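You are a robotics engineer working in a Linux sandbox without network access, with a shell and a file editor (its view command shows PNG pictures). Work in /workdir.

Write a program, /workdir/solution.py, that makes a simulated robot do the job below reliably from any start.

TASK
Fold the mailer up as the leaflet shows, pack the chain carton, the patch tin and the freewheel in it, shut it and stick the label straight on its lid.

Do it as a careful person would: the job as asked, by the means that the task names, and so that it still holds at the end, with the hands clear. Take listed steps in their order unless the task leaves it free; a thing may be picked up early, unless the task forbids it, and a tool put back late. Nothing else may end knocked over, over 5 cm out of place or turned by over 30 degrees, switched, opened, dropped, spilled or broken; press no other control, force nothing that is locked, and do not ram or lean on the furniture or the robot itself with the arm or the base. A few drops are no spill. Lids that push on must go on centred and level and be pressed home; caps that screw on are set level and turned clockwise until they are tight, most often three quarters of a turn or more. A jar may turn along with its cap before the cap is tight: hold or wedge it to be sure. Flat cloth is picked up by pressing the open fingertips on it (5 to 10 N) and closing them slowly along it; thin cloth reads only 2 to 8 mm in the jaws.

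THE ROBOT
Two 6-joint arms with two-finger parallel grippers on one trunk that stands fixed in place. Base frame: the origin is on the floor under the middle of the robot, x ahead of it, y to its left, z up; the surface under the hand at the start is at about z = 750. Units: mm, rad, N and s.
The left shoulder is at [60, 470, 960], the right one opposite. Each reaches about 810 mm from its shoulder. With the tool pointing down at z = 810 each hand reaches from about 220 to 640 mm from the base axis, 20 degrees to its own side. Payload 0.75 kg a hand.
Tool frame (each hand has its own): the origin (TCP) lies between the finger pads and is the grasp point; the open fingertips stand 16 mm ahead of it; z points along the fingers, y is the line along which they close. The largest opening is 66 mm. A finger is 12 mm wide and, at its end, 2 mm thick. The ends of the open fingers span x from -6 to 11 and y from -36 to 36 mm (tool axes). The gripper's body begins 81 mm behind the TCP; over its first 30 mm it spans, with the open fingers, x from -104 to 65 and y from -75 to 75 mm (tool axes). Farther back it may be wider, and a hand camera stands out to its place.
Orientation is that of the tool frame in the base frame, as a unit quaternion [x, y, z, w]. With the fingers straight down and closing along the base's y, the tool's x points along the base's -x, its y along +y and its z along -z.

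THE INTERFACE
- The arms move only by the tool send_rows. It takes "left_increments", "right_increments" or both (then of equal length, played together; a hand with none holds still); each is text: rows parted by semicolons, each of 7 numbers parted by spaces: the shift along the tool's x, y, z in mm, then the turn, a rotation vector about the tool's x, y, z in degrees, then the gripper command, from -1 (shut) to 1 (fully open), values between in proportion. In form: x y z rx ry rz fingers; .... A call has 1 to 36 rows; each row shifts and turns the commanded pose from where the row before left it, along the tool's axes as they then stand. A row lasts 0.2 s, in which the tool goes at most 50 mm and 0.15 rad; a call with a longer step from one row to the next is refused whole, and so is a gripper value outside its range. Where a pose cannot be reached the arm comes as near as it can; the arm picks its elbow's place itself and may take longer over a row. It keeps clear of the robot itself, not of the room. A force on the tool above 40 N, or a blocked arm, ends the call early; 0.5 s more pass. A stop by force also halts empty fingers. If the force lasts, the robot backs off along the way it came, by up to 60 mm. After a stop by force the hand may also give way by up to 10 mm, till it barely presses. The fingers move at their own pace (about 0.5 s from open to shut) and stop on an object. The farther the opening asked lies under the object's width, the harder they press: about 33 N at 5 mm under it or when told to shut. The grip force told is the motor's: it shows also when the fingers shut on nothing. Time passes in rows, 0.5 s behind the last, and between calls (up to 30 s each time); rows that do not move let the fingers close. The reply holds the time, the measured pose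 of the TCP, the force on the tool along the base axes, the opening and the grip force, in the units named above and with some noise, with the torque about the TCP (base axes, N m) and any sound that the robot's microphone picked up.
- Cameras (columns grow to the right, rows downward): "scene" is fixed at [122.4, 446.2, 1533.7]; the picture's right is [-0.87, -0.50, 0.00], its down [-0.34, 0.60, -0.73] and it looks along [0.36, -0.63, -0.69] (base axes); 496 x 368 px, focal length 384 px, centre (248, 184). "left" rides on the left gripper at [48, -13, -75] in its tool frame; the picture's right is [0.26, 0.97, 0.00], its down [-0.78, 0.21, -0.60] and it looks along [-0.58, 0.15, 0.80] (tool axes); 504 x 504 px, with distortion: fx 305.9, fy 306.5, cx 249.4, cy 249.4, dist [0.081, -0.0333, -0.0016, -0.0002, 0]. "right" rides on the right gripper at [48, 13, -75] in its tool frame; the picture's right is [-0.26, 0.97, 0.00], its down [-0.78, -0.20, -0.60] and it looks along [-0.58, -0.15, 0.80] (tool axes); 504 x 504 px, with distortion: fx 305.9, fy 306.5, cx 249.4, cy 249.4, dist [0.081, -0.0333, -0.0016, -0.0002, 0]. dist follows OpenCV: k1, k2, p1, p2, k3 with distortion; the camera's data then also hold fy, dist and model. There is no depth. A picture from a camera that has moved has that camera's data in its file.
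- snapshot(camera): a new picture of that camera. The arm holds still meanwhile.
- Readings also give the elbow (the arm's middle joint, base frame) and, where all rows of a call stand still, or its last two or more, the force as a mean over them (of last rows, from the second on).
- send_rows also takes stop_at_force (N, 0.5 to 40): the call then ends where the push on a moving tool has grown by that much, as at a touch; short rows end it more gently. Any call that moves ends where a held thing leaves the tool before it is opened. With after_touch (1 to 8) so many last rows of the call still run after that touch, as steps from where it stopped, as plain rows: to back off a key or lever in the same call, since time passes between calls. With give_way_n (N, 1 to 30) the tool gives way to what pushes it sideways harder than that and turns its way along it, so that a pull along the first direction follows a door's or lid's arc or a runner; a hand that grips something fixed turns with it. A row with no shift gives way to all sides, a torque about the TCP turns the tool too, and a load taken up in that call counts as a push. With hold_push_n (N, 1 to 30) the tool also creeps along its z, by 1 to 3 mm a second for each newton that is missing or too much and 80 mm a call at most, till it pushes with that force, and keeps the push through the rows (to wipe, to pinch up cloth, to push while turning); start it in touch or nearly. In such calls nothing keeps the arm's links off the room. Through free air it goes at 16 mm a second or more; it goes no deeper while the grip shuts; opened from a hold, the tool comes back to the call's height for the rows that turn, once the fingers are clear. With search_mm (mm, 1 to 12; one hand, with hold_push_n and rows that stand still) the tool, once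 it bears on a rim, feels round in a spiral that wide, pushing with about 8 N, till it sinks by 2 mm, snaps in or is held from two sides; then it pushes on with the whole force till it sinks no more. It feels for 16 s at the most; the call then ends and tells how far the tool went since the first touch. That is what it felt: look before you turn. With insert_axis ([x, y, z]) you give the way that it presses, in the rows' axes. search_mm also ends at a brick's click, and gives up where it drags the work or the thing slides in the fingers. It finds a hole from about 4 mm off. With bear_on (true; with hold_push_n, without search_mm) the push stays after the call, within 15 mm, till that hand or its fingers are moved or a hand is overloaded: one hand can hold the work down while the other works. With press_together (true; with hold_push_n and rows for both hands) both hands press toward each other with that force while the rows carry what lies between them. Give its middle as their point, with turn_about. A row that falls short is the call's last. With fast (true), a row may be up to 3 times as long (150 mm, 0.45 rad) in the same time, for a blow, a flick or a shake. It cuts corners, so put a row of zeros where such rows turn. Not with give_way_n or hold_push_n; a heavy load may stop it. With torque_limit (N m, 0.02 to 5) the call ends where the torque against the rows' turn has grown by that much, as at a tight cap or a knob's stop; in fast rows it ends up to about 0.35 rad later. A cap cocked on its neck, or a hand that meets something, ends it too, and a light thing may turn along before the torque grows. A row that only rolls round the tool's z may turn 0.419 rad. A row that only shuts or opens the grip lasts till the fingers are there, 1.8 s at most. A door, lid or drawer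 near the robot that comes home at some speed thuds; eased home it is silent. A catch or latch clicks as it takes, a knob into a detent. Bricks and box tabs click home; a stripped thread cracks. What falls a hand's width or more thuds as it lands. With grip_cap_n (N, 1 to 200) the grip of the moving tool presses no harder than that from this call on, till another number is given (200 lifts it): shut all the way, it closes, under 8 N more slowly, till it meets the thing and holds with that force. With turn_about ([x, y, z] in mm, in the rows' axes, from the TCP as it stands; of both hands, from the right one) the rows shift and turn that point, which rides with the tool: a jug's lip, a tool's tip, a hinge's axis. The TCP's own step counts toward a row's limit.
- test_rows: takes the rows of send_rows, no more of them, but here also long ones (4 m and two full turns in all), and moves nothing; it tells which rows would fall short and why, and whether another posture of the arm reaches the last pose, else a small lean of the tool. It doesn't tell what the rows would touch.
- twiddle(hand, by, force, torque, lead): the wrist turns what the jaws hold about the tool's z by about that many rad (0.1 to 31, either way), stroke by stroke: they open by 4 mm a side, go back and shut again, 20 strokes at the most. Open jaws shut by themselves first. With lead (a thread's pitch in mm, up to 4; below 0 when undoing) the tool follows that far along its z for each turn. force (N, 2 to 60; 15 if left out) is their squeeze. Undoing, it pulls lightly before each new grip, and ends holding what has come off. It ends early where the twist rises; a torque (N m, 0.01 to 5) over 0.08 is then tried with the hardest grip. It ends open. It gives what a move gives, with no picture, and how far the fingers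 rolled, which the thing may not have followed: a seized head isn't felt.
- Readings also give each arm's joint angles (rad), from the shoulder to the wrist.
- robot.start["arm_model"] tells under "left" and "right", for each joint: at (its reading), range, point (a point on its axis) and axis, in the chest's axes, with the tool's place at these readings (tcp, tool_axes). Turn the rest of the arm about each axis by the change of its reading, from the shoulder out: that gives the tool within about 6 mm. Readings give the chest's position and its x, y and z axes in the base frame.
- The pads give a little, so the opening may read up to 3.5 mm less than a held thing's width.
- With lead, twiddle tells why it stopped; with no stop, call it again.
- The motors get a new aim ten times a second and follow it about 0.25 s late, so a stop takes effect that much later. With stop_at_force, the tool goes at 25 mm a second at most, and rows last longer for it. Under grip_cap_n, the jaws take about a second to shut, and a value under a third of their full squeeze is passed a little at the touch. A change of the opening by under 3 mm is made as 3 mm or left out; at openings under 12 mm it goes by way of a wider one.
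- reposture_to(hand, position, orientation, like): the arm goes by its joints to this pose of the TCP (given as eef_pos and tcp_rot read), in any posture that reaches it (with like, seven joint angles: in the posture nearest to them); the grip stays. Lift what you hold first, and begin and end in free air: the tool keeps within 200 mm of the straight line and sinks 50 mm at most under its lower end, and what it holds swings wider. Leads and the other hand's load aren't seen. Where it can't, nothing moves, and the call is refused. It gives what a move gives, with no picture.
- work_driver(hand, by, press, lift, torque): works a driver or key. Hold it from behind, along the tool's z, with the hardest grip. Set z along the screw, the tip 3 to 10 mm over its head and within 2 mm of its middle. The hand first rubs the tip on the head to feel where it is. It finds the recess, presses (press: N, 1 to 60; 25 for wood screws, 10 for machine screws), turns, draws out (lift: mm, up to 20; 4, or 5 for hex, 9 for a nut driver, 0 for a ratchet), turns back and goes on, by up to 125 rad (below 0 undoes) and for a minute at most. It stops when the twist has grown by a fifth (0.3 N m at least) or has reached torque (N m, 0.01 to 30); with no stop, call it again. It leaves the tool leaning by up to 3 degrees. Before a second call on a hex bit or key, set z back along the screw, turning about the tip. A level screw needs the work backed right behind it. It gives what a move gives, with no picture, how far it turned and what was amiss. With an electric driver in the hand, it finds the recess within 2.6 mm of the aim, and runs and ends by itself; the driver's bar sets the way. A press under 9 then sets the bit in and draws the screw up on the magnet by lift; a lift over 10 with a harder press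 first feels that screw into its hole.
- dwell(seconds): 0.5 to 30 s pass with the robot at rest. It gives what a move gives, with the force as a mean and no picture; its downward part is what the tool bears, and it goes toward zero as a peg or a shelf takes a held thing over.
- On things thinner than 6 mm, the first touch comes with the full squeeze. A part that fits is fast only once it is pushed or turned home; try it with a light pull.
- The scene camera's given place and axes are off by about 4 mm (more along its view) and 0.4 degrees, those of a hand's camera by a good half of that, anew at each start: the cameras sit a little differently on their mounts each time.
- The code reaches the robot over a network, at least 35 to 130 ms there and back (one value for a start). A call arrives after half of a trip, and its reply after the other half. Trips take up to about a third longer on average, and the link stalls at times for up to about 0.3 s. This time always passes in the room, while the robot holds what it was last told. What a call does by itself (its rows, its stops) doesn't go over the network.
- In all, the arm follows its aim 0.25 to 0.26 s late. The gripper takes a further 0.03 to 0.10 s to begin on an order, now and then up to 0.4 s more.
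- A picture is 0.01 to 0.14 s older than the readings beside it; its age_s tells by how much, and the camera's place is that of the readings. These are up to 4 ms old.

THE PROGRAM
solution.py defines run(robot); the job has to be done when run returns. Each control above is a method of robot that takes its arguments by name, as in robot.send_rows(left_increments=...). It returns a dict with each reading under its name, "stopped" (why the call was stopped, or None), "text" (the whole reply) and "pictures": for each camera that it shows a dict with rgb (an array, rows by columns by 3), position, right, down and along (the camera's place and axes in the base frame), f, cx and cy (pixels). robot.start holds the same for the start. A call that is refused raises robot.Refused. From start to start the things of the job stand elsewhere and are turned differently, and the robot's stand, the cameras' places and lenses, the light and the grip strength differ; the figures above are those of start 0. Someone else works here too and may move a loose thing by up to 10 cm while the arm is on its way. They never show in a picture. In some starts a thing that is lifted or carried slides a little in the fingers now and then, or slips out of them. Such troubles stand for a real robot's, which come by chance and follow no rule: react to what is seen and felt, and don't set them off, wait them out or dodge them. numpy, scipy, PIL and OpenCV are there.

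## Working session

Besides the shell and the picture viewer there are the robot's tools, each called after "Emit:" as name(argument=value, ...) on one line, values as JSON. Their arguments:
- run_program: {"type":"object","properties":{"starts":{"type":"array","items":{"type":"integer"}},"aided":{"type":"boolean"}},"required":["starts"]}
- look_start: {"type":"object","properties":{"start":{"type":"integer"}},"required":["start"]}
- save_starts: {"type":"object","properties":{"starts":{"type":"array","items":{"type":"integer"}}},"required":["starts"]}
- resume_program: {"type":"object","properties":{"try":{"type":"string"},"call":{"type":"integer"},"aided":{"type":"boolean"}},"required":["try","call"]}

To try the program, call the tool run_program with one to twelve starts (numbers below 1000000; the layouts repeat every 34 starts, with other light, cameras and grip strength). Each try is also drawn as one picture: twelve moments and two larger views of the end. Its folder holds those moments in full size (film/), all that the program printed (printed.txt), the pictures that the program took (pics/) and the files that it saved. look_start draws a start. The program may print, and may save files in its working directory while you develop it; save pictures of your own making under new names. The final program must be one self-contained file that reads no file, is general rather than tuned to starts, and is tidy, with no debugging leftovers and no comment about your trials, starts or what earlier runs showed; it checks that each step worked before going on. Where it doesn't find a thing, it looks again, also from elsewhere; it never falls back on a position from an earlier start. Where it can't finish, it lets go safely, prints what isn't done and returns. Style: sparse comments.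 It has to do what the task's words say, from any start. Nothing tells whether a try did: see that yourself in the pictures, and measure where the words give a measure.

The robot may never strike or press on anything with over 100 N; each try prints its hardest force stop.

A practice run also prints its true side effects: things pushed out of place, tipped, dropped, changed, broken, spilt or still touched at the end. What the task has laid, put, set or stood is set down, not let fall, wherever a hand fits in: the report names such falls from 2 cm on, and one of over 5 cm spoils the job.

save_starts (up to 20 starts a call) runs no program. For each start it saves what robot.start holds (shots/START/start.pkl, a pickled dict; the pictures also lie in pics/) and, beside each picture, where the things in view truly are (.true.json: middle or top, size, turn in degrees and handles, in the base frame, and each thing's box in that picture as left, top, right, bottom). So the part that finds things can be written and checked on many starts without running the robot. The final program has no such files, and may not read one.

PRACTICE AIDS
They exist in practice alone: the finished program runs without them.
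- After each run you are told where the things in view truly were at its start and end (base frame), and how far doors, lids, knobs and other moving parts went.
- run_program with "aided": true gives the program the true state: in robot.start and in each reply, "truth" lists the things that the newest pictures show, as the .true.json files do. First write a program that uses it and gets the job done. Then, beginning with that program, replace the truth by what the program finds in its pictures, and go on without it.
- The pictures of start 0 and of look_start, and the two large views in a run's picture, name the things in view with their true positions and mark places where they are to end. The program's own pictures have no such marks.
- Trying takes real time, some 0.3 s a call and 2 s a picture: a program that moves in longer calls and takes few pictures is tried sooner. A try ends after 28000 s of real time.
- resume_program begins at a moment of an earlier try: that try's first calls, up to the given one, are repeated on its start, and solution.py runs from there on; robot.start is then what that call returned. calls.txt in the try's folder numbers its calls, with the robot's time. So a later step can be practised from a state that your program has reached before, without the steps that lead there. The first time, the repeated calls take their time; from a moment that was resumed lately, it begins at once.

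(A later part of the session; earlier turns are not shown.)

```bash
cd /workdir && ls && ls runs | tail -5 && wc -l src/*.py solution.py && cat dev/e54.py && cat dev/mk.py && cat dev/final.py
```

```text
__pycache__
dev
pics
runs
shots
solution.py
src
src_096
start0
tmp
097_start2
097_start22
097_start5
097_start8
097_start9
   221 src/a_core.py
   118 src/b_flat.py
   225 src/c_bot.py
    88 src/d_box.py
   182 src/e_eye.py
   383 src/f_fold.py
   146 src/g_lid.py
   244 src/h_pack.py
   162 src/i_label.py
   191 src/j_job.py
  2088 solution.py
  4048 total
QUIET=()
@guarded
def run(b,robot,V):
    done=set()
    def once(k):
        if k in done: return False
        done.add(k); return True
    old=Dev.click_tabs
    def click_tabs(s,x):
        if once(('c',x)): raise Failed('injected')
        old(s,x)
    Dev.click_tabs=click_tabs
    put=Dev.put
    def put2(s,name,p,rise,highest=99):
        if highest<99 and name=='freewheel' and once('drop'):
            s.do(-1,[(None,None,40),(None,),(None,),(None,None,0),(None,),(None,)],rest=2)
        put(s,name,p,rise,highest)
    Dev.put=put2
    b.fold()
    b.fill()
    b.look_inside(); inbox(b)
    b.close()
    b.label()
import sys,glob,pickle,base64,py_compile,zlib
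# mk.py exp.py [run call]
s=''.join(open(f).read() for f in sorted(glob.glob('/workdir/src/*.py')))+open('/workdir/dev/dbg.py').read()
if len(sys.argv)>2:
    run=glob.glob('/workdir/runs/'+(sys.argv[2] if '_' in sys.argv[2] else '%03d_*'%int(sys.argv[2])))[0]; n=int(sys.argv[3])
    st,states=pickle.load(open(run+'/states.pkl','rb'))
    R=dict(states[n],n=n,start=st)
    s=s.replace('RESUME=None','import zlib\nRESUME=pickle.loads(zlib.decompress(base64.b64decode(%r)))'%base64.b64encode(zlib.compress(pickle.dumps(R))))
    print(run.split('/')[-1],n)
s+=open(sys.argv[1]).read()
open('/workdir/solution.py','w').write(s); py_compile.compile('/workdir/solution.py',doraise=True)
import glob,re,py_compile
s=''.join(open(f).read() for f in sorted(glob.glob('/workdir/src/*.py')))
s=s.replace('''

    def note(self, tag):
        pass
''','\n')
s=re.sub(r'(?m)^ *self\.note\(.*\)\n','',s)
s=s.replace("        self.score, self.views = score, len(views)\n","").replace("self.box, self.misfit = calibrate(shots, place)","self.box = calibrate(shots, place)[0]")
assert 'note' not in s
open('/workdir/solution.py','w').write(s); py_compile.compile('/workdir/solution.py',doraise=True); print(s.count('\n'),'lines')
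```

```bash
cd /workdir && cat src/a_core.py src/b_flat.py
```

```text
import re
from collections import namedtuple
from contextlib import suppress
from functools import cached_property
from itertools import product

import cv2
import numpy as np
from scipy.ndimage import gaussian_filter1d
from scipy.optimize import least_squares
from scipy.spatial.transform import Rotation as Rot

TABLE = 750.0
HANDS = ('left', 'right')
SIDE = {'left': -1, 'right': 1}
JOINTS = [0, 1, 3, 4, 5, 6]
EX, EY, EZ = np.eye(3)


class Failed(Exception):
    pass


def vec(*v):
    return np.array(v, float)


def unit(v):
    v = np.asarray(v, float)
    return v / np.linalg.norm(v)


def sind(deg):
    return np.sin(np.radians(deg))


def cosd(deg):
    return np.cos(np.radians(deg))


def expm(w):
    a = np.sqrt(w @ w)
    if a < 1e-12:
        return np.eye(3)
    x, y, z = w / a
    K = np.array([[0, -z, y], [z, 0, -x], [-y, x, 0]])
    return np.eye(3) + np.sin(a) * K + (1 - np.cos(a)) * K @ K


def logm(R):
    return Rot.from_matrix(R).as_rotvec()


def rot(axis, deg):
    return expm(unit(axis) * np.radians(deg))


def frame(z, y):
    z = unit(z)
    y = unit(np.asarray(y, float) - z * np.dot(y, z))
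    return np.column_stack([np.cross(y, z), y, z])


def cross(a, b):
    return a[..., [1, 2, 0]] * b[..., [2, 0, 1]] - a[..., [2, 0, 1]] * b[..., [1, 2, 0]]


DOWN = frame(-EZ, EY)
TIP = vec(4.7, 0, 16)
# The gripper's bulk behind its fingertips, as boxes in the tool's axes
BULK = np.array([((-25, -76, -117), (21, 76, -90)), ((-120, -23, -157), (-70, 23, -110)),
                 ((-80, -38, -215), (30, 38, -117)), ((20, -28, -112), (64, 28, -88))], float)
TRUNK_EDGE = np.array([(x, y, z) for x, z in ((178, 838), (178, 808), (148, 838)) for y in range(-600, 600, 12)], float)


def gap(p, R, points):
    """The least distance of points from the bulk of a hand at a pose."""
    local = ((points - p) @ R)[:, None]
    return np.linalg.norm(local - np.clip(local, BULK[:, 0], BULK[:, 1]), axis=2).min()


class Arm:
    """Kinematics of one arm. Poses are those of the point between the fingertips."""
    STIFFNESS = vec(150, 320, 330, 50, 115, 30) * 1000

    def __init__(self, name, start):
        self.name = name
        m = start['arm_model'][name]
        self.at = np.array(m['at'])[JOINTS]
        self.limits = np.array(m['range'])[JOINTS]
        self.axes = np.array([unit(m['axis'][j]) for j in JOINTS])
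        self.points = np.array(m['point'])[JOINTS] + vec(0, 0, round(start['chest position'][2]))
        self.tcp = np.array(m['tcp']) + vec(0, 0, round(start['chest position'][2]))
        self.tool = Rot.from_matrix(np.array(m['tool_axes']).T).as_matrix()
        self.offset = np.zeros(6)
        self.mount = np.zeros(6)
        self.read(start)
        self.opening = 66.0
        self.settle()

    def settle(self):
        """Take the measured pose as the commanded one."""
        self.cmd, self.push = self.raw, np.zeros(3)
        self.goal = self.q.copy()
        self.lag = np.zeros(6)

    def stall(self):
        """Take it that the command has stopped short where the arm is."""
        self.goal = self.q.copy()
        self.cmd = self.fk(self.q - self.lag)[:2]

    def fk(self, q):
        R, t = np.eye(3), np.zeros(3)
        axes, points = np.empty((6, 3)), np.empty((6, 3))
        for j in range(6):
            axes[j], points[j] = R @ self.axes[j], R @ self.points[j] + t
            Q = expm(axes[j] * (q[j] - self.at[j]))
            R, t = Q @ R, Q @ (t - points[j]) + points[j]
        p = R @ self.tcp + t
        return p, R @ self.tool, cross(axes, p - points).T, axes.T

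    def true(self, q):
        p, R, Jp, Jr = self.fk(q + self.offset)
        return p + R @ TIP, R, Jp + cross(Jr.T, R @ TIP).T, Jr

    def ik(self, p, R, q):
        q = q.copy()
        for _ in range(40):
            p0, R0, Jp, Jr = self.true(q)
            e = np.r_[p - p0, 200 * logm(R @ R0.T)]
            if np.abs(e).max() < .02:
                break
            J = np.vstack([Jp, 200 * Jr])
            d = np.linalg.solve(J.T @ J + np.eye(6), J.T @ e)
            q += d * min(1, .3 / np.abs(d).max())
        return q, np.abs(e).max()

    def posture(self, p, R):
        """Joint angles for a pose, with the elbow up and the wrist unflipped; None if out of reach."""
        for roll in (0, 2, -2):
            q, miss = self.ik(p, R, vec(np.arctan2(*(p - self.points[0])[1::-1]), .4, 1.3, 0, 1.2, roll))
            if q[4] < 0:
                q[3:] = q[3] + np.pi, -q[4], q[5] + np.pi
            q[3:] = (q[3:] + np.pi) % (2 * np.pi) - np.pi
            if miss < 1 and self.within(q):
                return q
        return None

    def within(self, q):
        return (q > self.limits[:, 0] + .03).all() and (q < self.limits[:, 1] - .03).all()

    def read(self, reply):
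        n = self.name
        self.raw = np.array(reply[n + '_eef_pos']), Rot.from_quat(reply[n + '_tcp_rot']).as_matrix()
        q = np.array(reply[n + '_joint angles'])[JOINTS]
        p, _, Jp, _ = self.fk(q)
        self.q = q + Jp.T @ np.linalg.solve(Jp @ Jp.T + 3e3 * np.eye(3), self.raw[0] - p)
        self.width = reply[n + '_gripper_width']
        self.force = np.array(reply[n + '_force'])

    @property
    def pose(self):
        return self.true(self.q)[:2]

    @property
    def aim(self):
        return self.true(self.goal)[:2]

    def friction(self, q):
        """How far the joints rest off their command after turning up and after turning down."""
        p, R = self.fk(q)[:2]
        reach = np.linalg.norm((p - 200 * R[:, 2] - self.points[1])[:2]) - 450
        return vec(-2.5, -11 + .028 * reach, -8, -2, 0, -3) / 1000, vec(2.5, 27 + .075 * reach, 7.5, 2, 7, 3) / 1000

    def trim(self, gain):
        """Put a miss in free air down to the command, so that the next row makes up for it."""
        p0, R0 = self.fk(self.goal)[:2]
        p1, R1 = self.fk(self.goal + gain * (self.q - self.goal))[:2]
        self.cmd = self.cmd[0] + p1 - p0, R1 @ R0.T @ self.cmd[1]

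    def row(self, q, opening, push):
        """One row towards joint angles q, leading each joint by its friction and by what it takes to push."""
        lo, hi = self.friction(q)
        self.lag = np.clip(self.lag - (q - self.goal) * (hi - lo) / .004, lo, hi)
        self.goal, self.opening, self.push = q, opening, push
        p1, R1 = self.fk(q - self.lag + push @ self.true(q)[2] / self.STIFFNESS)[:2]
        p0, R0 = self.cmd
        shift, turn = R0.T @ (p1 - p0), logm(R0.T @ R1)
        shift *= min(1, 49.5 / max(np.linalg.norm(shift), 1e-9))
        turn *= min(1, .148 / max(np.linalg.norm(turn), 1e-9))
        row = np.round(np.r_[shift, np.degrees(turn), opening / 33 - 1], 3)
        self.cmd = p0 + R0 @ row[:3], R0 @ expm(np.radians(row[3:6]))
        return ' '.join('%.3f' % x for x in row)


def camera_pose(pic):
    R = np.column_stack([pic['right'], pic['down'], pic['along']])
    return np.array(pic['position'], float), Rot.from_matrix(R).as_matrix()


def project(pic, X, pose):
    c = (np.asarray(X, float) - pose[0]) @ pose[1]
    z = np.maximum(c[..., 2], 1e-3)
    x, y = c[..., 0] / z, c[..., 1] / z
    if 'dist' in pic:
        k1, k2, p1, p2, k3 = pic['dist']
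        r2 = np.minimum(x * x + y * y, 2.0)
        k = 1 + k1 * r2 + k2 * r2 ** 2 + k3 * r2 ** 3
        x, y = x * k + 2 * p1 * x * y + p2 * (r2 + 2 * x * x), y * k + p1 * (r2 + 2 * y * y) + 2 * p2 * x * y
    return np.clip(np.stack([pic['f'] * x + pic['cx'], pic.get('fy', pic['f']) * y + pic['cy']], -1), -9999, 9999)


def sample(img, px):
    px = px.astype(np.float32)
    shape = px.shape[:-1]
    px = px.reshape(shape[0], -1, 2)
    return cv2.remap(img, px[..., 0], px[..., 1], cv2.INTER_LINEAR).reshape(shape + img.shape[2:])


def nudge(pose, x):
    return pose[0] + x[:3], expm(x[3:6]) @ pose[1]


# The flat blank in its own frame: x to the right, y towards the lid, in mm.
CARD = 2.6
HALF_OUTLINE = [
    (0, 287.3), (58, 287.3), (63, 286), (70.5, 281.5), (76.5, 273), (77.5, 255), (77.5, 230.5), (82.5, 230), (82.5, 223),
    (136.3, 204.3), (136.3, 169.5), (126, 154), (115, 139), (104, 129), (93, 123.5), (82.5, 121.5), (82.5, 120),
    (90.3, 120), (90.3, 118), (118.5, 116), (142.5, 102), (142.5, 63), (139.5, 60), (139.5, 58), (156.3, 58), (156.3, 54),
    (163, 53.5), (224.3, 50.5), (224.3, -50.5), (163, -53.5), (156.3, -54), (156.3, -58), (139.5, -58), (139.5, -60),
    (142.5, -63), (142.5, -102), (118.5, -116), (90.3, -118), (90.3, -119.3), (10.5, -119.3), (7.4, -111.9), (0, -108.8)]
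OUTLINE = np.array(HALF_OUTLINE + [(-u, v) for u, v in HALF_OUTLINE[-2:0:-1]], float)
RIM, CUT, CREASE = 0, 1, 2


def flat_marks():
    lines = [(a, b, RIM) for a, b in zip(OUTLINE, np.roll(OUTLINE, -1, 0))]
    for s in (-1, 1):
        for t in (-1, 1):
            lines += [((87 * s, 19 * t), (87 * s, 40.5 * t), CUT), ((95 * s, 59 * t), (137 * s, 59 * t), CUT),
                      ((90 * s, 64 * t), (90 * s, 114 * t), CREASE)]
        lines.append(((81.8 * s, 128), (81.8 * s, 220), CREASE))
    lines += [((-75, v), (75, v), CREASE) for v in (-56.5, 56.5, 119.4, 229.1)]
    marks = []
    for a, b, kind in lines:
        a, d = np.array(a, float), np.subtract(b, a)
        length = np.linalg.norm(d)
        n, d = int(length / 7), d / length
        marks += [(*(a + d * (2 + (i + .5) / n * (length - 4))), -d[1], d[0], kind) for i in range(n)]
    marks = np.array(marks)
    return marks[:, :2], marks[:, 2:4], marks[:, 4].astype(int)


MARKS, MARK_NORMALS, MARK_KINDS = flat_marks()


class Place:
    """A frame that lies on the table."""

    def __init__(self, x, y, yaw):
        self.xyt = vec(x, y, yaw)
        self.origin, self.R = vec(x, y, TABLE), expm(EZ * yaw)

    def __call__(self, p):
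        return self.origin + np.asarray(p, float) @ self.R.T

    def flat(self, uv, z=CARD):
        return self.origin + uv @ self.R[:, :2].T + EZ * z

    def local(self, p):
        return (p - self.origin) @ self.R


def card_contrast(pic):
    """Log brightness in which card stands out from wood, and where either is in view."""
    rgb = pic['rgb'].astype(np.float32) + 8
    soft = cv2.GaussianBlur(rgb, (0, 0), 1.5)
    brown = ((np.log(soft[..., 0] / soft[..., 2]) > .24) & (soft[..., 0] > 60)).astype(np.uint8)
    brown = cv2.morphologyEx(brown, cv2.MORPH_CLOSE, np.ones((9, 9), np.uint8))
    brown = cv2.erode(brown, np.ones((5, 5), np.uint8), borderValue=0)
    return np.log(rgb[..., 2] * .7 + rgb[..., 1] * .3), brown.astype(np.float32)


def search_blank(pic, pose, guess, reach, turn, count=1):
    """The likeliest places of the flat blank round a guess, by its outline."""
    grey, usable = card_contrast(pic)
    res, k = 3.0, int(reach / 3)
    axis = np.arange(-110 - k, 111 + k) * res
    px = project(pic, guess.flat(np.stack(np.meshgrid(axis, axis), -1)), pose)
    seen = cv2.erode((sample(usable, px) > .99).astype(np.uint8), np.ones((3, 3), np.uint8))
    gy, gx = np.gradient(sample(cv2.GaussianBlur(grey, (0, 0), 1.0), px))
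    weight = seen / (np.hypot(gx, gy) + .05)
    gx, gy = (cv2.GaussianBlur(g * weight, (0, 0), 1.5) for g in (gx, gy))
    found = []
    for a in np.radians(np.arange(-turn, turn + .1, 2)):
        R = expm(EZ * a)[:2, :2]
        cells = np.round(MARKS[MARK_KINDS == RIM] @ R.T / res).astype(int) + 110
        score = np.zeros((2 * k + 1, 2 * k + 1), np.float32)
        for (i, j), n in zip(cells, MARK_NORMALS[MARK_KINDS == RIM] @ R.T):
            score -= gx[j:j + 2 * k + 1, i:i + 2 * k + 1] * n[0] + gy[j:j + 2 * k + 1, i:i + 2 * k + 1] * n[1]
        j, i = np.unravel_index(score.argmax(), score.shape)
        found.append((score[j, i], Place(*guess.flat(vec(i - k, j - k) * res)[:2], guess.xyt[2] + a)))
    return [place for _, place in sorted(found, key=lambda f: -f[0])[:count]]


def fit_camera(pic, pose, place, radii=(14, 10, 6, 4, 3, 2.5)):
    """The camera pose that puts the blank's lines on those in the picture, its weight, and the share that fits."""
    grey, usable = card_contrast(pic)
    grey = cv2.GaussianBlur(grey, (0, 0), .7)
    along = MARK_NORMALS[:, ::-1] * [1, -1]
    origin, rows = pose[0], np.arange(len(MARKS))
    for radius in radii:
        s = np.linspace(-1, 1, 41) * (radius + 3)
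        ds = s[1] - s[0]
        uv = (MARKS[:, None, None] + s[:, None, None] * MARK_NORMALS[:, None, None]
              + np.linspace(-2.5, 2.5, 5)[:, None] * along[:, None, None])
        px = project(pic, place.flat(uv), pose)
        profile, seen = sample(grey, px).mean(2), sample(usable, px).min(2) > .9
        step = -gaussian_filter1d(profile, .8 / ds, order=1, mode='nearest') / ds
        line = gaussian_filter1d(profile, 1.5 / ds, order=2, mode='nearest', truncate=6) / ds ** 2 * 2
        r = np.where((MARK_KINDS == RIM)[:, None], step, line) * (np.abs(s) <= radius) * seen
        k = np.clip(r.argmax(1), 1, len(s) - 2)
        a, b, c = r[rows, k - 1], r[rows, k], r[rows, k + 1]
        seen = seen[:, 14:27].all(1)
        good = (a > 0) & (c > 0) & (b > np.where(MARK_KINDS == CREASE, .008, .025)) & seen
        good &= (MARK_KINDS != CREASE) | (radius < 7)
        if good.sum() < 20:
            return pose, np.zeros((6, 6)), 0, 0.0
        offset = s[k] + ds * .5 * (a - c) / np.minimum(a - 2 * b + c, -1e-9)
        X = place.flat(MARKS[good])
        hit = project(pic, place.flat((MARKS + offset[:, None] * MARK_NORMALS)[good]), pose)
        t = project(pic, place.flat((MARKS + along)[good]), pose) - project(pic, X, pose)
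        normal = t[:, ::-1] * [1, -1] / np.maximum(np.linalg.norm(t, axis=1), 1e-9)[:, None]
        fit = least_squares(
            lambda x: np.r_[((project(pic, X, nudge(pose, x)) - hit) * normal).sum(1), (pose[0] + x[:3] - origin) / 60],
            np.zeros(6), x_scale=[1, 1, 1, .003, .003, .003], loss='cauchy', f_scale=radius / 5, max_nfev=15)
        pose = nudge(pose, fit.x)
    fitting = int((np.abs(fit.fun[:-3]) < .8).sum())
    return pose, fit.jac.T @ fit.jac, fitting, fitting / seen.sum()
```

Emit:
run_program(starts=[12,17,5,3,7,11,15,20,25,28], aided=true)

```text
start 12: the program ran to its end; ended at 937 s after 324 calls; force stops 0; side effects: none; picture: runs/098_start12/film.png
truly, at the start (base frame, mm): mailer middle [306.0, -210.0, 751.0], turned -58.0 degrees; chain carton middle [537.0, 195.0, 759.0], turned -149.0 degrees; mailer inside top [310.0, -207.0, 753.0], turned -58.0 degrees; patch tin middle [308.0, 220.0, 758.0], turned -173.0 degrees; freewheel middle [250.0, 81.0, 758.0], turned -179.0 degrees; label middle [311.0, -612.0, 825.0], turned -70.0 degrees; mailer left lid wing middle [399.0, -28.0, 751.0], turned to 0.0 degrees (shut 90.0, open 0.0); mailer left back ear middle [319.0, -66.0, 751.0], turned to 0.0 degrees (shut 90.0, open 0.0); mailer right back ear middle [440.0, -262.0, 751.0], turned to 0.0 degrees (shut 90.0, open 0.0); mailer right outer wall middle [372.0, -316.0, 751.0], turned to -0.0 degrees (shut 90.0, open 0.0); mailer right wall top middle [390.0, -345.0, 751.0], turned to 0.0 degrees (shut 90.0, open 0.0); mailer right inner wall middle [408.0, -375.0, 751.0], turned to 0.0 degrees (shut 90.0, open 0.0); mailer left wall top middle [222.0, -74.0, 751.0], turned to 0.0 degrees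 (shut 90.0, open 0.0); mailer left outer wall middle [240.0, -103.0, 751.0], turned to -0.0 degrees (shut 90.0, open 0.0); mailer left inner wall middle [204.0, -45.0, 751.0], turned to 0.0 degrees (shut 90.0, open 0.0); mailer lid middle [455.0, -118.0, 751.0], turned to -0.0 degrees (shut 90.0, open 0.0)
truly, at the end (base frame, mm): mailer middle [269.0, -20.0, 795.0], turned -91.0 degrees; chain carton middle [537.0, 195.0, 759.0], turned -149.0 degrees; patch tin middle [364.0, 261.0, 758.0], turned -179.0 degrees; freewheel middle [463.0, 252.0, 758.0], turned -147.0 degrees; label middle [311.0, -612.0, 825.0], turned -70.0 degrees; mailer right wall top middle [307.0, -152.0, 829.0], turned to 53.6 degrees (shut 90.0, open 0.0); mailer right inner wall middle [321.0, -124.0, 840.0], turned to 47.0 degrees (shut 90.0, open 0.0); mailer left inner wall middle [273.0, 174.0, 797.0], turned to 0.7 degrees (shut 90.0, open 0.0); mailer right outer wall middle [286.0, -133.0, 810.0], turned to 51.7 degrees (shut 90.0, open 0.0); mailer right front ear middle [270.0, -111.0, 841.0], turned to 89.0 degrees (shut 90.0, open 0.0); mailer left wall top middle [272.0, 140.0, 796.0], turned to 0.9 degrees (shut 90.0, open 0.0); mailer right back ear middle [335.0, -112.0, 777.0], turned to 87.4 degrees (shut 90.0, open 0.0); mailer left outer wall middle [271.0, 105.0, 795.0], turned to 1.1 degrees (shut 90.0, open 0.0); mailer left front ear middle [272.0, 71.0, 841.0], turned to 86.6 degrees (shut 90.0, open 0.0); mailer right lid wing middle [423.0, -127.0, 752.0], turned to -0.1 degrees (shut 90.0, open 0.0); mailer left back ear middle [337.0, 72.0, 777.0], turned to 82.4 degrees (shut 90.0, open 0.0)
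truly, parts that move: mailer left lid wing turns from 90 (shut) to 0 (open) degrees: 0 at the start, 0 to 0.5 on the way, 0.4 at the end; mailer left back ear turns from 90 (shut) to 0 (open) degrees: 0 at the start, -0.1 to 172 on the way, 82.4 at the end; mailer right back ear turns from 90 (shut) to 0 (open) degrees: 0 at the start, -0.1 to 172 on the way, 87.4 at the end; mailer right outer wall turns from 90 (shut) to 0 (open) degrees: -0 at the start, -0 to 91 on the way, 51.7 at the end; mailer right wall top turns from 90 (shut) to 0 (open) degrees: 0 at the start, -0.1 to 98.6 on the way, 53.6 at the end; mailer right inner wall turns from 90 (shut) to 0 (open) degrees: 0 at the start, -0.1 to 94 on the way, 47 at the end; mailer left wall top turns from 90 (shut) to 0 (open) degrees: 0 at the start, -0.1 to 0.9 on the way, 0.9 at the end; mailer left outer wall turns from 90 (shut) to 0 (open) degrees: -0 at the start, -0 to 2.4 on the way, 1.1 at the end
!! 33 lay_out (): the patch tin is no longer where it was
!! 294 roll_right_side (): injected
!! 304 roll_right_side (): the mailer is not to be seen
!! 314 roll_right_side (): the mailer is not to be seen
!! 324 roll_right_side (): the mailer is not to be seen
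FAILED 324 the mailer is not to be seen ['fold', 'work', 'look_again']
END 324 920.5 [269 -20 795 y-91 t49] LBE82 LFE87 RBE87 RFE89 RIW47 ROW52 RWT54

start 17: the program ran to its end; ended at 828 s after 315 calls; force stops 0; side effects: none; picture: runs/098_start17/film.png
truly, at the start (base frame, mm): mailer middle [291.0, -48.0, 751.0], turned -115.0 degrees; chain carton middle [549.0, 97.0, 759.0], turned 9.0 degrees; mailer inside top [295.0, -49.0, 753.0], turned -115.0 degrees; patch tin middle [357.0, 296.0, 758.0], turned -8.0 degrees; freewheel middle [243.0, 158.0, 758.0], turned -178.0 degrees; label middle [442.0, -330.0, 825.0], turned -123.0 degrees; mailer right back ear middle [321.0, -188.0, 751.0], turned to 0.0 degrees (shut 90.0, open 0.0); mailer back wall middle [371.0, -85.0, 751.0], turned to -0.0 degrees (shut 90.0, open 0.0); mailer left inner wall middle [373.0, 128.0, 751.0], turned to 0.0 degrees (shut 90.0, open 0.0); mailer right outer wall middle [239.0, -161.0, 751.0], turned to -0.0 degrees (shut 90.0, open 0.0); mailer right lid wing middle [405.0, -217.0, 751.0], turned to 0.0 degrees (shut 90.0, open 0.0); mailer left wall top middle [359.0, 97.0, 751.0], turned to 0.0 degrees (shut 90.0, open 0.0); mailer lid middle [449.0, -121.0, 751.0], turned to -0.0 degrees (shut 90.0, open 0.0); mailer right wall top middle [224.0, -193.0, 751.0], turned to 0.0 degrees (shut 90.0, open 0.0); mailer left outer wall middle [344.0, 66.0, 751.0], turned to -0.0 degrees (shut 90.0, open 0.0); mailer right inner wall middle [209.0, -224.0, 751.0], turned to 0.0 degrees (shut 90.0, open 0.0)
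truly, at the end (base frame, mm): mailer middle [337.0, -26.0, 752.0], turned -92.0 degrees; chain carton middle [491.0, 297.0, 759.0], turned 0.0 degrees; mailer inside top [341.0, -26.0, 753.0], turned -92.0 degrees; patch tin middle [357.0, 296.0, 758.0], turned -8.0 degrees; freewheel middle [600.0, 290.0, 758.0], turned -44.0 degrees; label middle [442.0, -330.0, 825.0], turned -123.0 degrees; mailer right inner wall middle [330.0, -198.0, 788.0], turned to 63.8 degrees (shut 90.0, open 0.0); mailer right wall top middle [330.0, -185.0, 758.0], turned to 2.9 degrees (shut 90.0, open 0.0); mailer left inner wall middle [344.0, 168.0, 752.0], turned to -0.0 degrees (shut 90.0, open 0.0); mailer right outer wall middle [332.0, -151.0, 754.0], turned to 5.3 degrees (shut 90.0, open 0.0); label feeder middle [476.0, -352.0, 787.0], turned -123.0 degrees; mailer right front ear middle [300.0, -114.0, 783.0], turned to 91.2 degrees (shut 90.0, open 0.0); mailer left wall top middle [343.0, 134.0, 752.0], turned to -0.1 degrees (shut 90.0, open 0.0); mailer right back ear middle [420.0, -114.0, 776.0], turned to 101.7 degrees (shut 90.0, open 0.0); mailer left outer wall middle [342.0, 99.0, 752.0], turned to 0.2 degrees (shut 90.0, open 0.0); mailer left front ear middle [307.0, 65.0, 783.0], turned to 90.6 degrees (shut 90.0, open 0.0)
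truly, parts that move: mailer right back ear turns from 90 (shut) to 0 (open) degrees: 0 at the start, -0.1 to 172 on the way, 101.7 at the end; mailer back wall turns from 90 (shut) to 0 (open) degrees: -0 at the start, -0 to -0 on the way, 0 at the end; mailer left inner wall turns from 90 (shut) to 0 (open) degrees: 0 at the start, 0 to 0.1 on the way, -0 at the end; mailer right outer wall turns from 90 (shut) to 0 (open) degrees: -0 at the start, -0.1 to 18.1 on the way, 5.3 at the end; mailer right lid wing turns from 90 (shut) to 0 (open) degrees: 0 at the start, 0 to 0.4 on the way, 0.4 at the end; mailer left wall top turns from 90 (shut) to 0 (open) degrees: 0 at the start, -0.1 to 0 on the way, -0.1 at the end; mailer lid turns from 90 (shut) to 0 (open) degrees: -0 at the start, -0 to -0 on the way, -0 at the end; mailer right wall top turns from 90 (shut) to 0 (open) degrees: 0 at the start, -2.2 to 15.9 on the way, 2.9 at the end
!! 222 lift_side (1,): the right outer has sprung back
!! 247 lift_side (1,): the right outer has sprung back
!! 283 lift_side (1,): the right outer has sprung back
!! 315 lift_side (1,): the right outer has sprung back
FAILED 315 the right outer has sprung back ['fold', 'work', 'lift_side']
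END 315 826.0 [337 -26 752 y-92 t0] LFE91 RBE102 RFE91 RIW64 ROW5 RWT3

start 5: the program ran to its end; ended at 815 s after 275 calls; force stops 0; side effects: none; picture: runs/098_start5/film.png
truly, at the start (base frame, mm): mailer middle [263.0, -184.0, 751.0], turned -101.0 degrees; chain carton middle [583.0, 157.0, 759.0], turned -55.0 degrees; mailer inside top [267.0, -185.0, 753.0], turned -101.0 degrees; patch tin middle [458.0, 130.0, 758.0], turned -125.0 degrees; freewheel middle [241.0, 92.0, 758.0], turned 60.0 degrees; label middle [386.0, -462.0, 825.0], turned -100.0 degrees; mailer right lid wing middle [414.0, -321.0, 751.0], turned to 0.0 degrees (shut 90.0, open 0.0); label feeder middle [426.0, -469.0, 787.0], turned -100.0 degrees; mailer right back ear middle [326.0, -314.0, 751.0], turned to 0.0 degrees (shut 90.0, open 0.0); mailer lid middle [434.0, -217.0, 751.0], turned to -0.0 degrees (shut 90.0, open 0.0); mailer back wall middle [349.0, -201.0, 751.0], turned to -0.0 degrees (shut 90.0, open 0.0); mailer right outer wall middle [239.0, -307.0, 751.0], turned to -0.0 degrees (shut 90.0, open 0.0); mailer right wall top middle [232.0, -341.0, 751.0], turned to 0.0 degrees (shut 90.0, open 0.0); mailer left inner wall middle [300.0, 6.0, 751.0], turned to 0.0 degrees (shut 90.0, open 0.0); mailer right inner wall middle [226.0, -375.0, 751.0], turned to 0.0 degrees (shut 90.0, open 0.0); mailer tuck flap middle [515.0, -233.0, 751.0], turned to -0.0 degrees (shut 90.0, open 0.0)
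truly, at the end (base frame, mm): mailer middle [316.0, -53.0, 792.0], turned -76.0 degrees; chain carton middle [583.0, 157.0, 759.0], turned -55.0 degrees; mailer inside top [320.0, -52.0, 790.0], turned -76.0 degrees; patch tin middle [419.0, 262.0, 758.0], turned -180.0 degrees; freewheel middle [514.0, 245.0, 758.0], turned 96.0 degrees; label middle [386.0, -462.0, 825.0], turned -100.0 degrees; mailer right wall top middle [383.0, -173.0, 829.0], turned to 50.9 degrees (shut 90.0, open 0.0); mailer right inner wall middle [389.0, -143.0, 842.0], turned to 48.4 degrees (shut 90.0, open 0.0); mailer right front ear middle [336.0, -141.0, 839.0], turned to 89.4 degrees (shut 90.0, open 0.0); mailer right outer wall middle [360.0, -159.0, 809.0], turned to 51.2 degrees (shut 90.0, open 0.0); mailer left inner wall middle [271.0, 136.0, 793.0], turned to 0.4 degrees (shut 90.0, open 0.0); mailer right back ear middle [406.0, -125.0, 777.0], turned to 87.0 degrees (shut 90.0, open 0.0); mailer left wall top middle [278.0, 102.0, 793.0], turned to 0.6 degrees (shut 90.0, open 0.0); mailer front wall middle [296.0, -58.0, 856.0], turned to 83.3 degrees (shut 90.0, open 0.0); mailer left outer wall middle [286.0, 68.0, 792.0], turned to 0.7 degrees (shut 90.0, open 0.0); mailer left front ear middle [291.0, 38.0, 840.0], turned to 80.1 degrees (shut 90.0, open 0.0)
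truly, parts that move: mailer right lid wing turns from 90 (shut) to 0 (open) degrees: 0 at the start, -6 to 0.5 on the way, -1.2 at the end; mailer right back ear turns from 90 (shut) to 0 (open) degrees: 0 at the start, -0.1 to 172 on the way, 87 at the end; mailer lid turns from 90 (shut) to 0 (open) degrees: -0 at the start, -0.2 to -0 on the way, -0.2 at the end; mailer back wall turns from 90 (shut) to 0 (open) degrees: -0 at the start, -0 to 85.2 on the way, 79.6 at the end; mailer right outer wall turns from 90 (shut) to 0 (open) degrees: -0 at the start, -0 to 91 on the way, 51.2 at the end; mailer right wall top turns from 90 (shut) to 0 (open) degrees: 0 at the start, 0 to 98.1 on the way, 50.9 at the end; mailer left inner wall turns from 90 (shut) to 0 (open) degrees: 0 at the start, 0 to 0.4 on the way, 0.4 at the end; mailer right inner wall turns from 90 (shut) to 0 (open) degrees: 0 at the start, 0 to 95.9 on the way, 48.4 at the end
!! 245 roll_right_side (): injected
!! 255 roll_right_side (): the mailer is not to be seen
!! 265 roll_right_side (): the mailer is not to be seen
!! 275 roll_right_side (): the mailer is not to be seen
FAILED 275 the mailer is not to be seen ['fold', 'work', 'look_again']
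END 275 797.5 [316 -53 792 y-76 t45] FW83 LFE80 RBE87 RFE89 RIW48 ROW51 RWT51

start 3: the program ran to its end; ended at 907 s after 330 calls; force stops 0; side effects: spares box left back ear is still touched; picture: runs/098_start3/film.png
truly, at the start (base frame, mm): mailer middle [313.0, -152.0, 751.0], turned -100.0 degrees; chain carton middle [395.0, 330.0, 759.0], turned 9.0 degrees; mailer inside top [317.0, -153.0, 753.0], turned -100.0 degrees; patch tin middle [409.0, 183.0, 758.0], turned 2.0 degrees; freewheel middle [481.0, 107.0, 758.0], turned -78.0 degrees; label middle [481.0, -437.0, 825.0], turned -127.0 degrees; mailer left inner wall middle [348.0, 39.0, 751.0], turned to 0.0 degrees (shut 90.0, open 0.0); mailer left wall top middle [342.0, 5.0, 751.0], turned to 0.0 degrees (shut 90.0, open 0.0); mailer left front ear middle [249.0, -24.0, 751.0], turned to -0.0 degrees (shut 90.0, open 0.0); mailer front wall middle [227.0, -136.0, 751.0], turned to 0.0 degrees (shut 90.0, open 0.0); mailer left outer wall middle [336.0, -29.0, 751.0], turned to -0.0 degrees (shut 90.0, open 0.0); mailer back wall middle [400.0, -168.0, 751.0], turned to -0.0 degrees (shut 90.0, open 0.0); mailer right outer wall middle [291.0, -275.0, 751.0], turned to -0.0 degrees (shut 90.0, open 0.0); mailer right front ear middle [207.0, -250.0, 751.0], turned to -0.0 degrees (shut 90.0, open 0.0); mailer right back ear middle [378.0, -281.0, 751.0], turned to 0.0 degrees (shut 90.0, open 0.0); mailer left back ear middle [419.0, -55.0, 751.0], turned to 0.0 degrees (shut 90.0, open 0.0)
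truly, at the end (base frame, mm): mailer middle [345.0, -42.0, 752.0], turned -91.0 degrees; chain carton middle [395.0, 330.0, 759.0], turned 9.0 degrees; mailer inside top [349.0, -42.0, 753.0], turned -91.0 degrees; patch tin middle [599.0, 295.0, 758.0], turned -1.0 degrees; freewheel middle [504.0, 280.0, 758.0], turned -71.0 degrees; label middle [481.0, -437.0, 825.0], turned -127.0 degrees; mailer left back ear middle [377.0, 48.0, 781.0], turned to 89.5 degrees (shut 90.0, open 0.0); mailer left front ear middle [313.0, 52.0, 782.0], turned to 82.7 degrees (shut 90.0, open 0.0); mailer left outer wall middle [346.0, 83.0, 752.0], turned to 0.8 degrees (shut 90.0, open 0.0); mailer left wall top middle [347.0, 118.0, 752.0], turned to 1.1 degrees (shut 90.0, open 0.0); mailer left lid wing middle [400.0, 63.0, 870.0], turned to 0.5 degrees (shut 90.0, open 0.0); mailer back wall middle [401.0, -43.0, 783.0], turned to 91.3 degrees (shut 90.0, open 0.0); mailer left inner wall middle [347.0, 152.0, 754.0], turned to 0.3 degrees (shut 90.0, open 0.0); mailer front wall middle [287.0, -41.0, 783.0], turned to 88.3 degrees (shut 90.0, open 0.0); mailer lid middle [399.0, -42.0, 870.0], turned to -0.5 degrees (shut 90.0, open 0.0); mailer right lid wing middle [398.0, -148.0, 870.0], turned to -1.2 degrees (shut 90.0, open 0.0)
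truly, parts that move: mailer left inner wall turns from 90 (shut) to 0 (open) degrees: 0 at the start, 0 to 0.3 on the way, 0.3 at the end; mailer left wall top turns from 90 (shut) to 0 (open) degrees: 0 at the start, -0.1 to 1.1 on the way, 1.1 at the end; mailer left front ear turns from 90 (shut) to 0 (open) degrees: -0 at the start, -59.3 to 150.4 on the way, 82.7 at the end; mailer front wall turns from 90 (shut) to 0 (open) degrees: 0 at the start, 0 to 154.9 on the way, 88.3 at the end; mailer left outer wall turns from 90 (shut) to 0 (open) degrees: -0 at the start, -0 to 0.8 on the way, 0.8 at the end; mailer back wall turns from 90 (shut) to 0 (open) degrees: -0 at the start, -0.1 to 91.3 on the way, 91.3 at the end; mailer right outer wall turns from 90 (shut) to 0 (open) degrees: -0 at the start, -0 to 91 on the way, 89.6 at the end; mailer right front ear turns from 90 (shut) to 0 (open) degrees: -0 at the start, -58.3 to 154.5 on the way, 89.5 at the end
!! 258 roll_right_side (): injected
!! 273 roll_right_side (): the right hand cannot reach [ 356. -145.  854.] [ 0.7  0.2  2.2  0.8  0.4 -3.1]
!! 295 roll_right_side (): the right hand cannot reach [ 366. -141.  900.]
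!! 330 roll_right_side (): the right hand cannot reach [ 347. -160.  854.] [ 0.7  0.1  2.2  0.9  0.4 -3.2]
FAILED 330 the right hand cannot reach [ 347. -160.  854.] [ 0.7  0.1  2.2  0.9  0.4 -3.2] ['fold', 'work', 'roll_right_side']
END 330 907.1 [345 -42 752 y-91 t0] BW91 FW88 LBE90 LFE83

start 7: the program ran to its end; ended at 894 s after 305 calls; force stops 0; side effects: none; picture: runs/098_start7/film.png
truly, at the start (base frame, mm): mailer middle [320.0, -212.0, 751.0], turned -122.0 degrees; chain carton middle [524.0, 204.0, 759.0], turned 116.0 degrees; mailer inside top [323.0, -214.0, 753.0], turned -122.0 degrees; patch tin middle [577.0, -25.0, 758.0], turned -35.0 degrees; freewheel middle [402.0, 127.0, 758.0], turned 2.0 degrees; label middle [458.0, -502.0, 825.0], turned -123.0 degrees; mailer left inner wall middle [424.0, -48.0, 751.0], turned to 0.0 degrees (shut 90.0, open 0.0); mailer left front ear middle [308.0, -69.0, 751.0], turned to -0.0 degrees (shut 90.0, open 0.0); mailer left wall top middle [405.0, -77.0, 751.0], turned to 0.0 degrees (shut 90.0, open 0.0); mailer left outer wall middle [387.0, -106.0, 751.0], turned to -0.0 degrees (shut 90.0, open 0.0); mailer back wall middle [395.0, -259.0, 751.0], turned to -0.0 degrees (shut 90.0, open 0.0); mailer left back ear middle [455.0, -161.0, 751.0], turned to 0.0 degrees (shut 90.0, open 0.0); mailer front wall middle [246.0, -165.0, 751.0], turned to 0.0 degrees (shut 90.0, open 0.0); mailer right back ear middle [332.0, -355.0, 751.0], turned to 0.0 degrees (shut 90.0, open 0.0); mailer lid middle [468.0, -305.0, 751.0], turned to -0.0 degrees (shut 90.0, open 0.0); mailer right outer wall middle [253.0, -318.0, 751.0], turned to -0.0 degrees (shut 90.0, open 0.0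)
truly, at the end (base frame, mm): mailer middle [312.0, -34.0, 790.0], turned -71.0 degrees; chain carton middle [524.0, 204.0, 759.0], turned 116.0 degrees; mailer inside top [316.0, -33.0, 788.0], turned -71.0 degrees; patch tin middle [403.0, 230.0, 758.0], turned -26.0 degrees; freewheel middle [600.0, 247.0, 758.0], turned 39.0 degrees; label middle [458.0, -502.0, 825.0], turned -123.0 degrees; mailer right wall top middle [388.0, -150.0, 827.0], turned to 52.0 degrees (shut 90.0, open 0.0); mailer right front ear middle [338.0, -121.0, 838.0], turned to 88.9 degrees (shut 90.0, open 0.0); mailer right outer wall middle [364.0, -137.0, 807.0], turned to 49.1 degrees (shut 90.0, open 0.0); mailer right inner wall middle [388.0, -118.0, 838.0], turned to 57.7 degrees (shut 90.0, open 0.0); mailer left inner wall middle [249.0, 149.0, 791.0], turned to 0.1 degrees (shut 90.0, open 0.0); mailer left wall top middle [260.0, 117.0, 791.0], turned to 0.3 degrees (shut 90.0, open 0.0); mailer right back ear middle [409.0, -96.0, 777.0], turned to 89.9 degrees (shut 90.0, open 0.0); mailer left lid wing middle [428.0, 117.0, 752.0], turned to 0.3 degrees (shut 90.0, open 0.0); mailer left back ear middle [350.0, 75.0, 777.0], turned to 87.3 degrees (shut 90.0, open 0.0); mailer left outer wall middle [271.0, 84.0, 790.0], turned to 0.0 degrees (shut 90.0, open 0.0)
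truly, parts that move: mailer left inner wall turns from 90 (shut) to 0 (open) degrees: 0 at the start, 0 to 0.1 on the way, 0.1 at the end; mailer left front ear turns from 90 (shut) to 0 (open) degrees: -0 at the start, -48.9 to 152.6 on the way, 85.7 at the end; mailer left wall top turns from 90 (shut) to 0 (open) degrees: 0 at the start, -0.1 to 0.3 on the way, 0.3 at the end; mailer left outer wall turns from 90 (shut) to 0 (open) degrees: -0 at the start, -0 to 0.6 on the way, 0 at the end; mailer back wall turns from 90 (shut) to 0 (open) degrees: -0 at the start, -0 to 91.8 on the way, 43.2 at the end; mailer left back ear turns from 90 (shut) to 0 (open) degrees: 0 at the start, 0 to 172 on the way, 87.3 at the end; mailer front wall turns from 90 (shut) to 0 (open) degrees: 0 at the start, -0.1 to 151.8 on the way, 82.5 at the end; mailer right back ear turns from 90 (shut) to 0 (open) degrees: 0 at the start, -0.1 to 172 on the way, 89.9 at the end
!! 31 lay_out (): the freewheel is no longer where it was
!! 267 roll_right_side (): injected
!! 285 roll_right_side (): the right hand cannot reach [ 352. -151.  831.] [ 0.7  0.2  2.2  1.1  0.4 -3.2]
!! 295 roll_right_side (): the mailer is not to be seen
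!! 305 roll_right_side (): the mailer is not to be seen
FAILED 305 the mailer is not to be seen ['fold', 'work', 'look_again']
END 305 878.1 [312 -34 790 y-71 t43] FW82 LBE87 RBE90 RFE89 RIW58 ROW49

start 11: the program ran to its end; ended at 824 s after 295 calls; force stops 0; side effects: none; picture: runs/098_start11/film.png
truly, at the start (base frame, mm): mailer middle [331.0, -121.0, 751.0], turned -123.0 degrees; chain carton middle [504.0, 131.0, 759.0], turned 36.0 degrees; mailer inside top [334.0, -123.0, 753.0], turned -123.0 degrees; patch tin middle [378.0, 319.0, 758.0], turned -6.0 degrees; freewheel middle [378.0, 174.0, 758.0], turned -16.0 degrees; label middle [430.0, -452.0, 825.0], turned -61.0 degrees; mailer back wall middle [405.0, -169.0, 751.0], turned to -0.0 degrees (shut 90.0, open 0.0); mailer front wall middle [257.0, -73.0, 751.0], turned to 0.0 degrees (shut 90.0, open 0.0); mailer right outer wall middle [263.0, -226.0, 751.0], turned to -0.0 degrees (shut 90.0, open 0.0); mailer right back ear middle [341.0, -265.0, 751.0], turned to 0.0 degrees (shut 90.0, open 0.0); mailer right front ear middle [195.0, -171.0, 751.0], turned to -0.0 degrees (shut 90.0, open 0.0); mailer left outer wall middle [399.0, -16.0, 751.0], turned to -0.0 degrees (shut 90.0, open 0.0); mailer right wall top middle [244.0, -255.0, 751.0], turned to 0.0 degrees (shut 90.0, open 0.0); mailer left back ear middle [466.0, -72.0, 751.0], turned to 0.0 degrees (shut 90.0, open 0.0); mailer left front ear middle [321.0, 22.0, 751.0], turned to -0.0 degrees (shut 90.0, open 0.0); mailer lid middle [477.0, -216.0, 751.0], turned to -0.0 degrees (shut 90.0, open 0.0)
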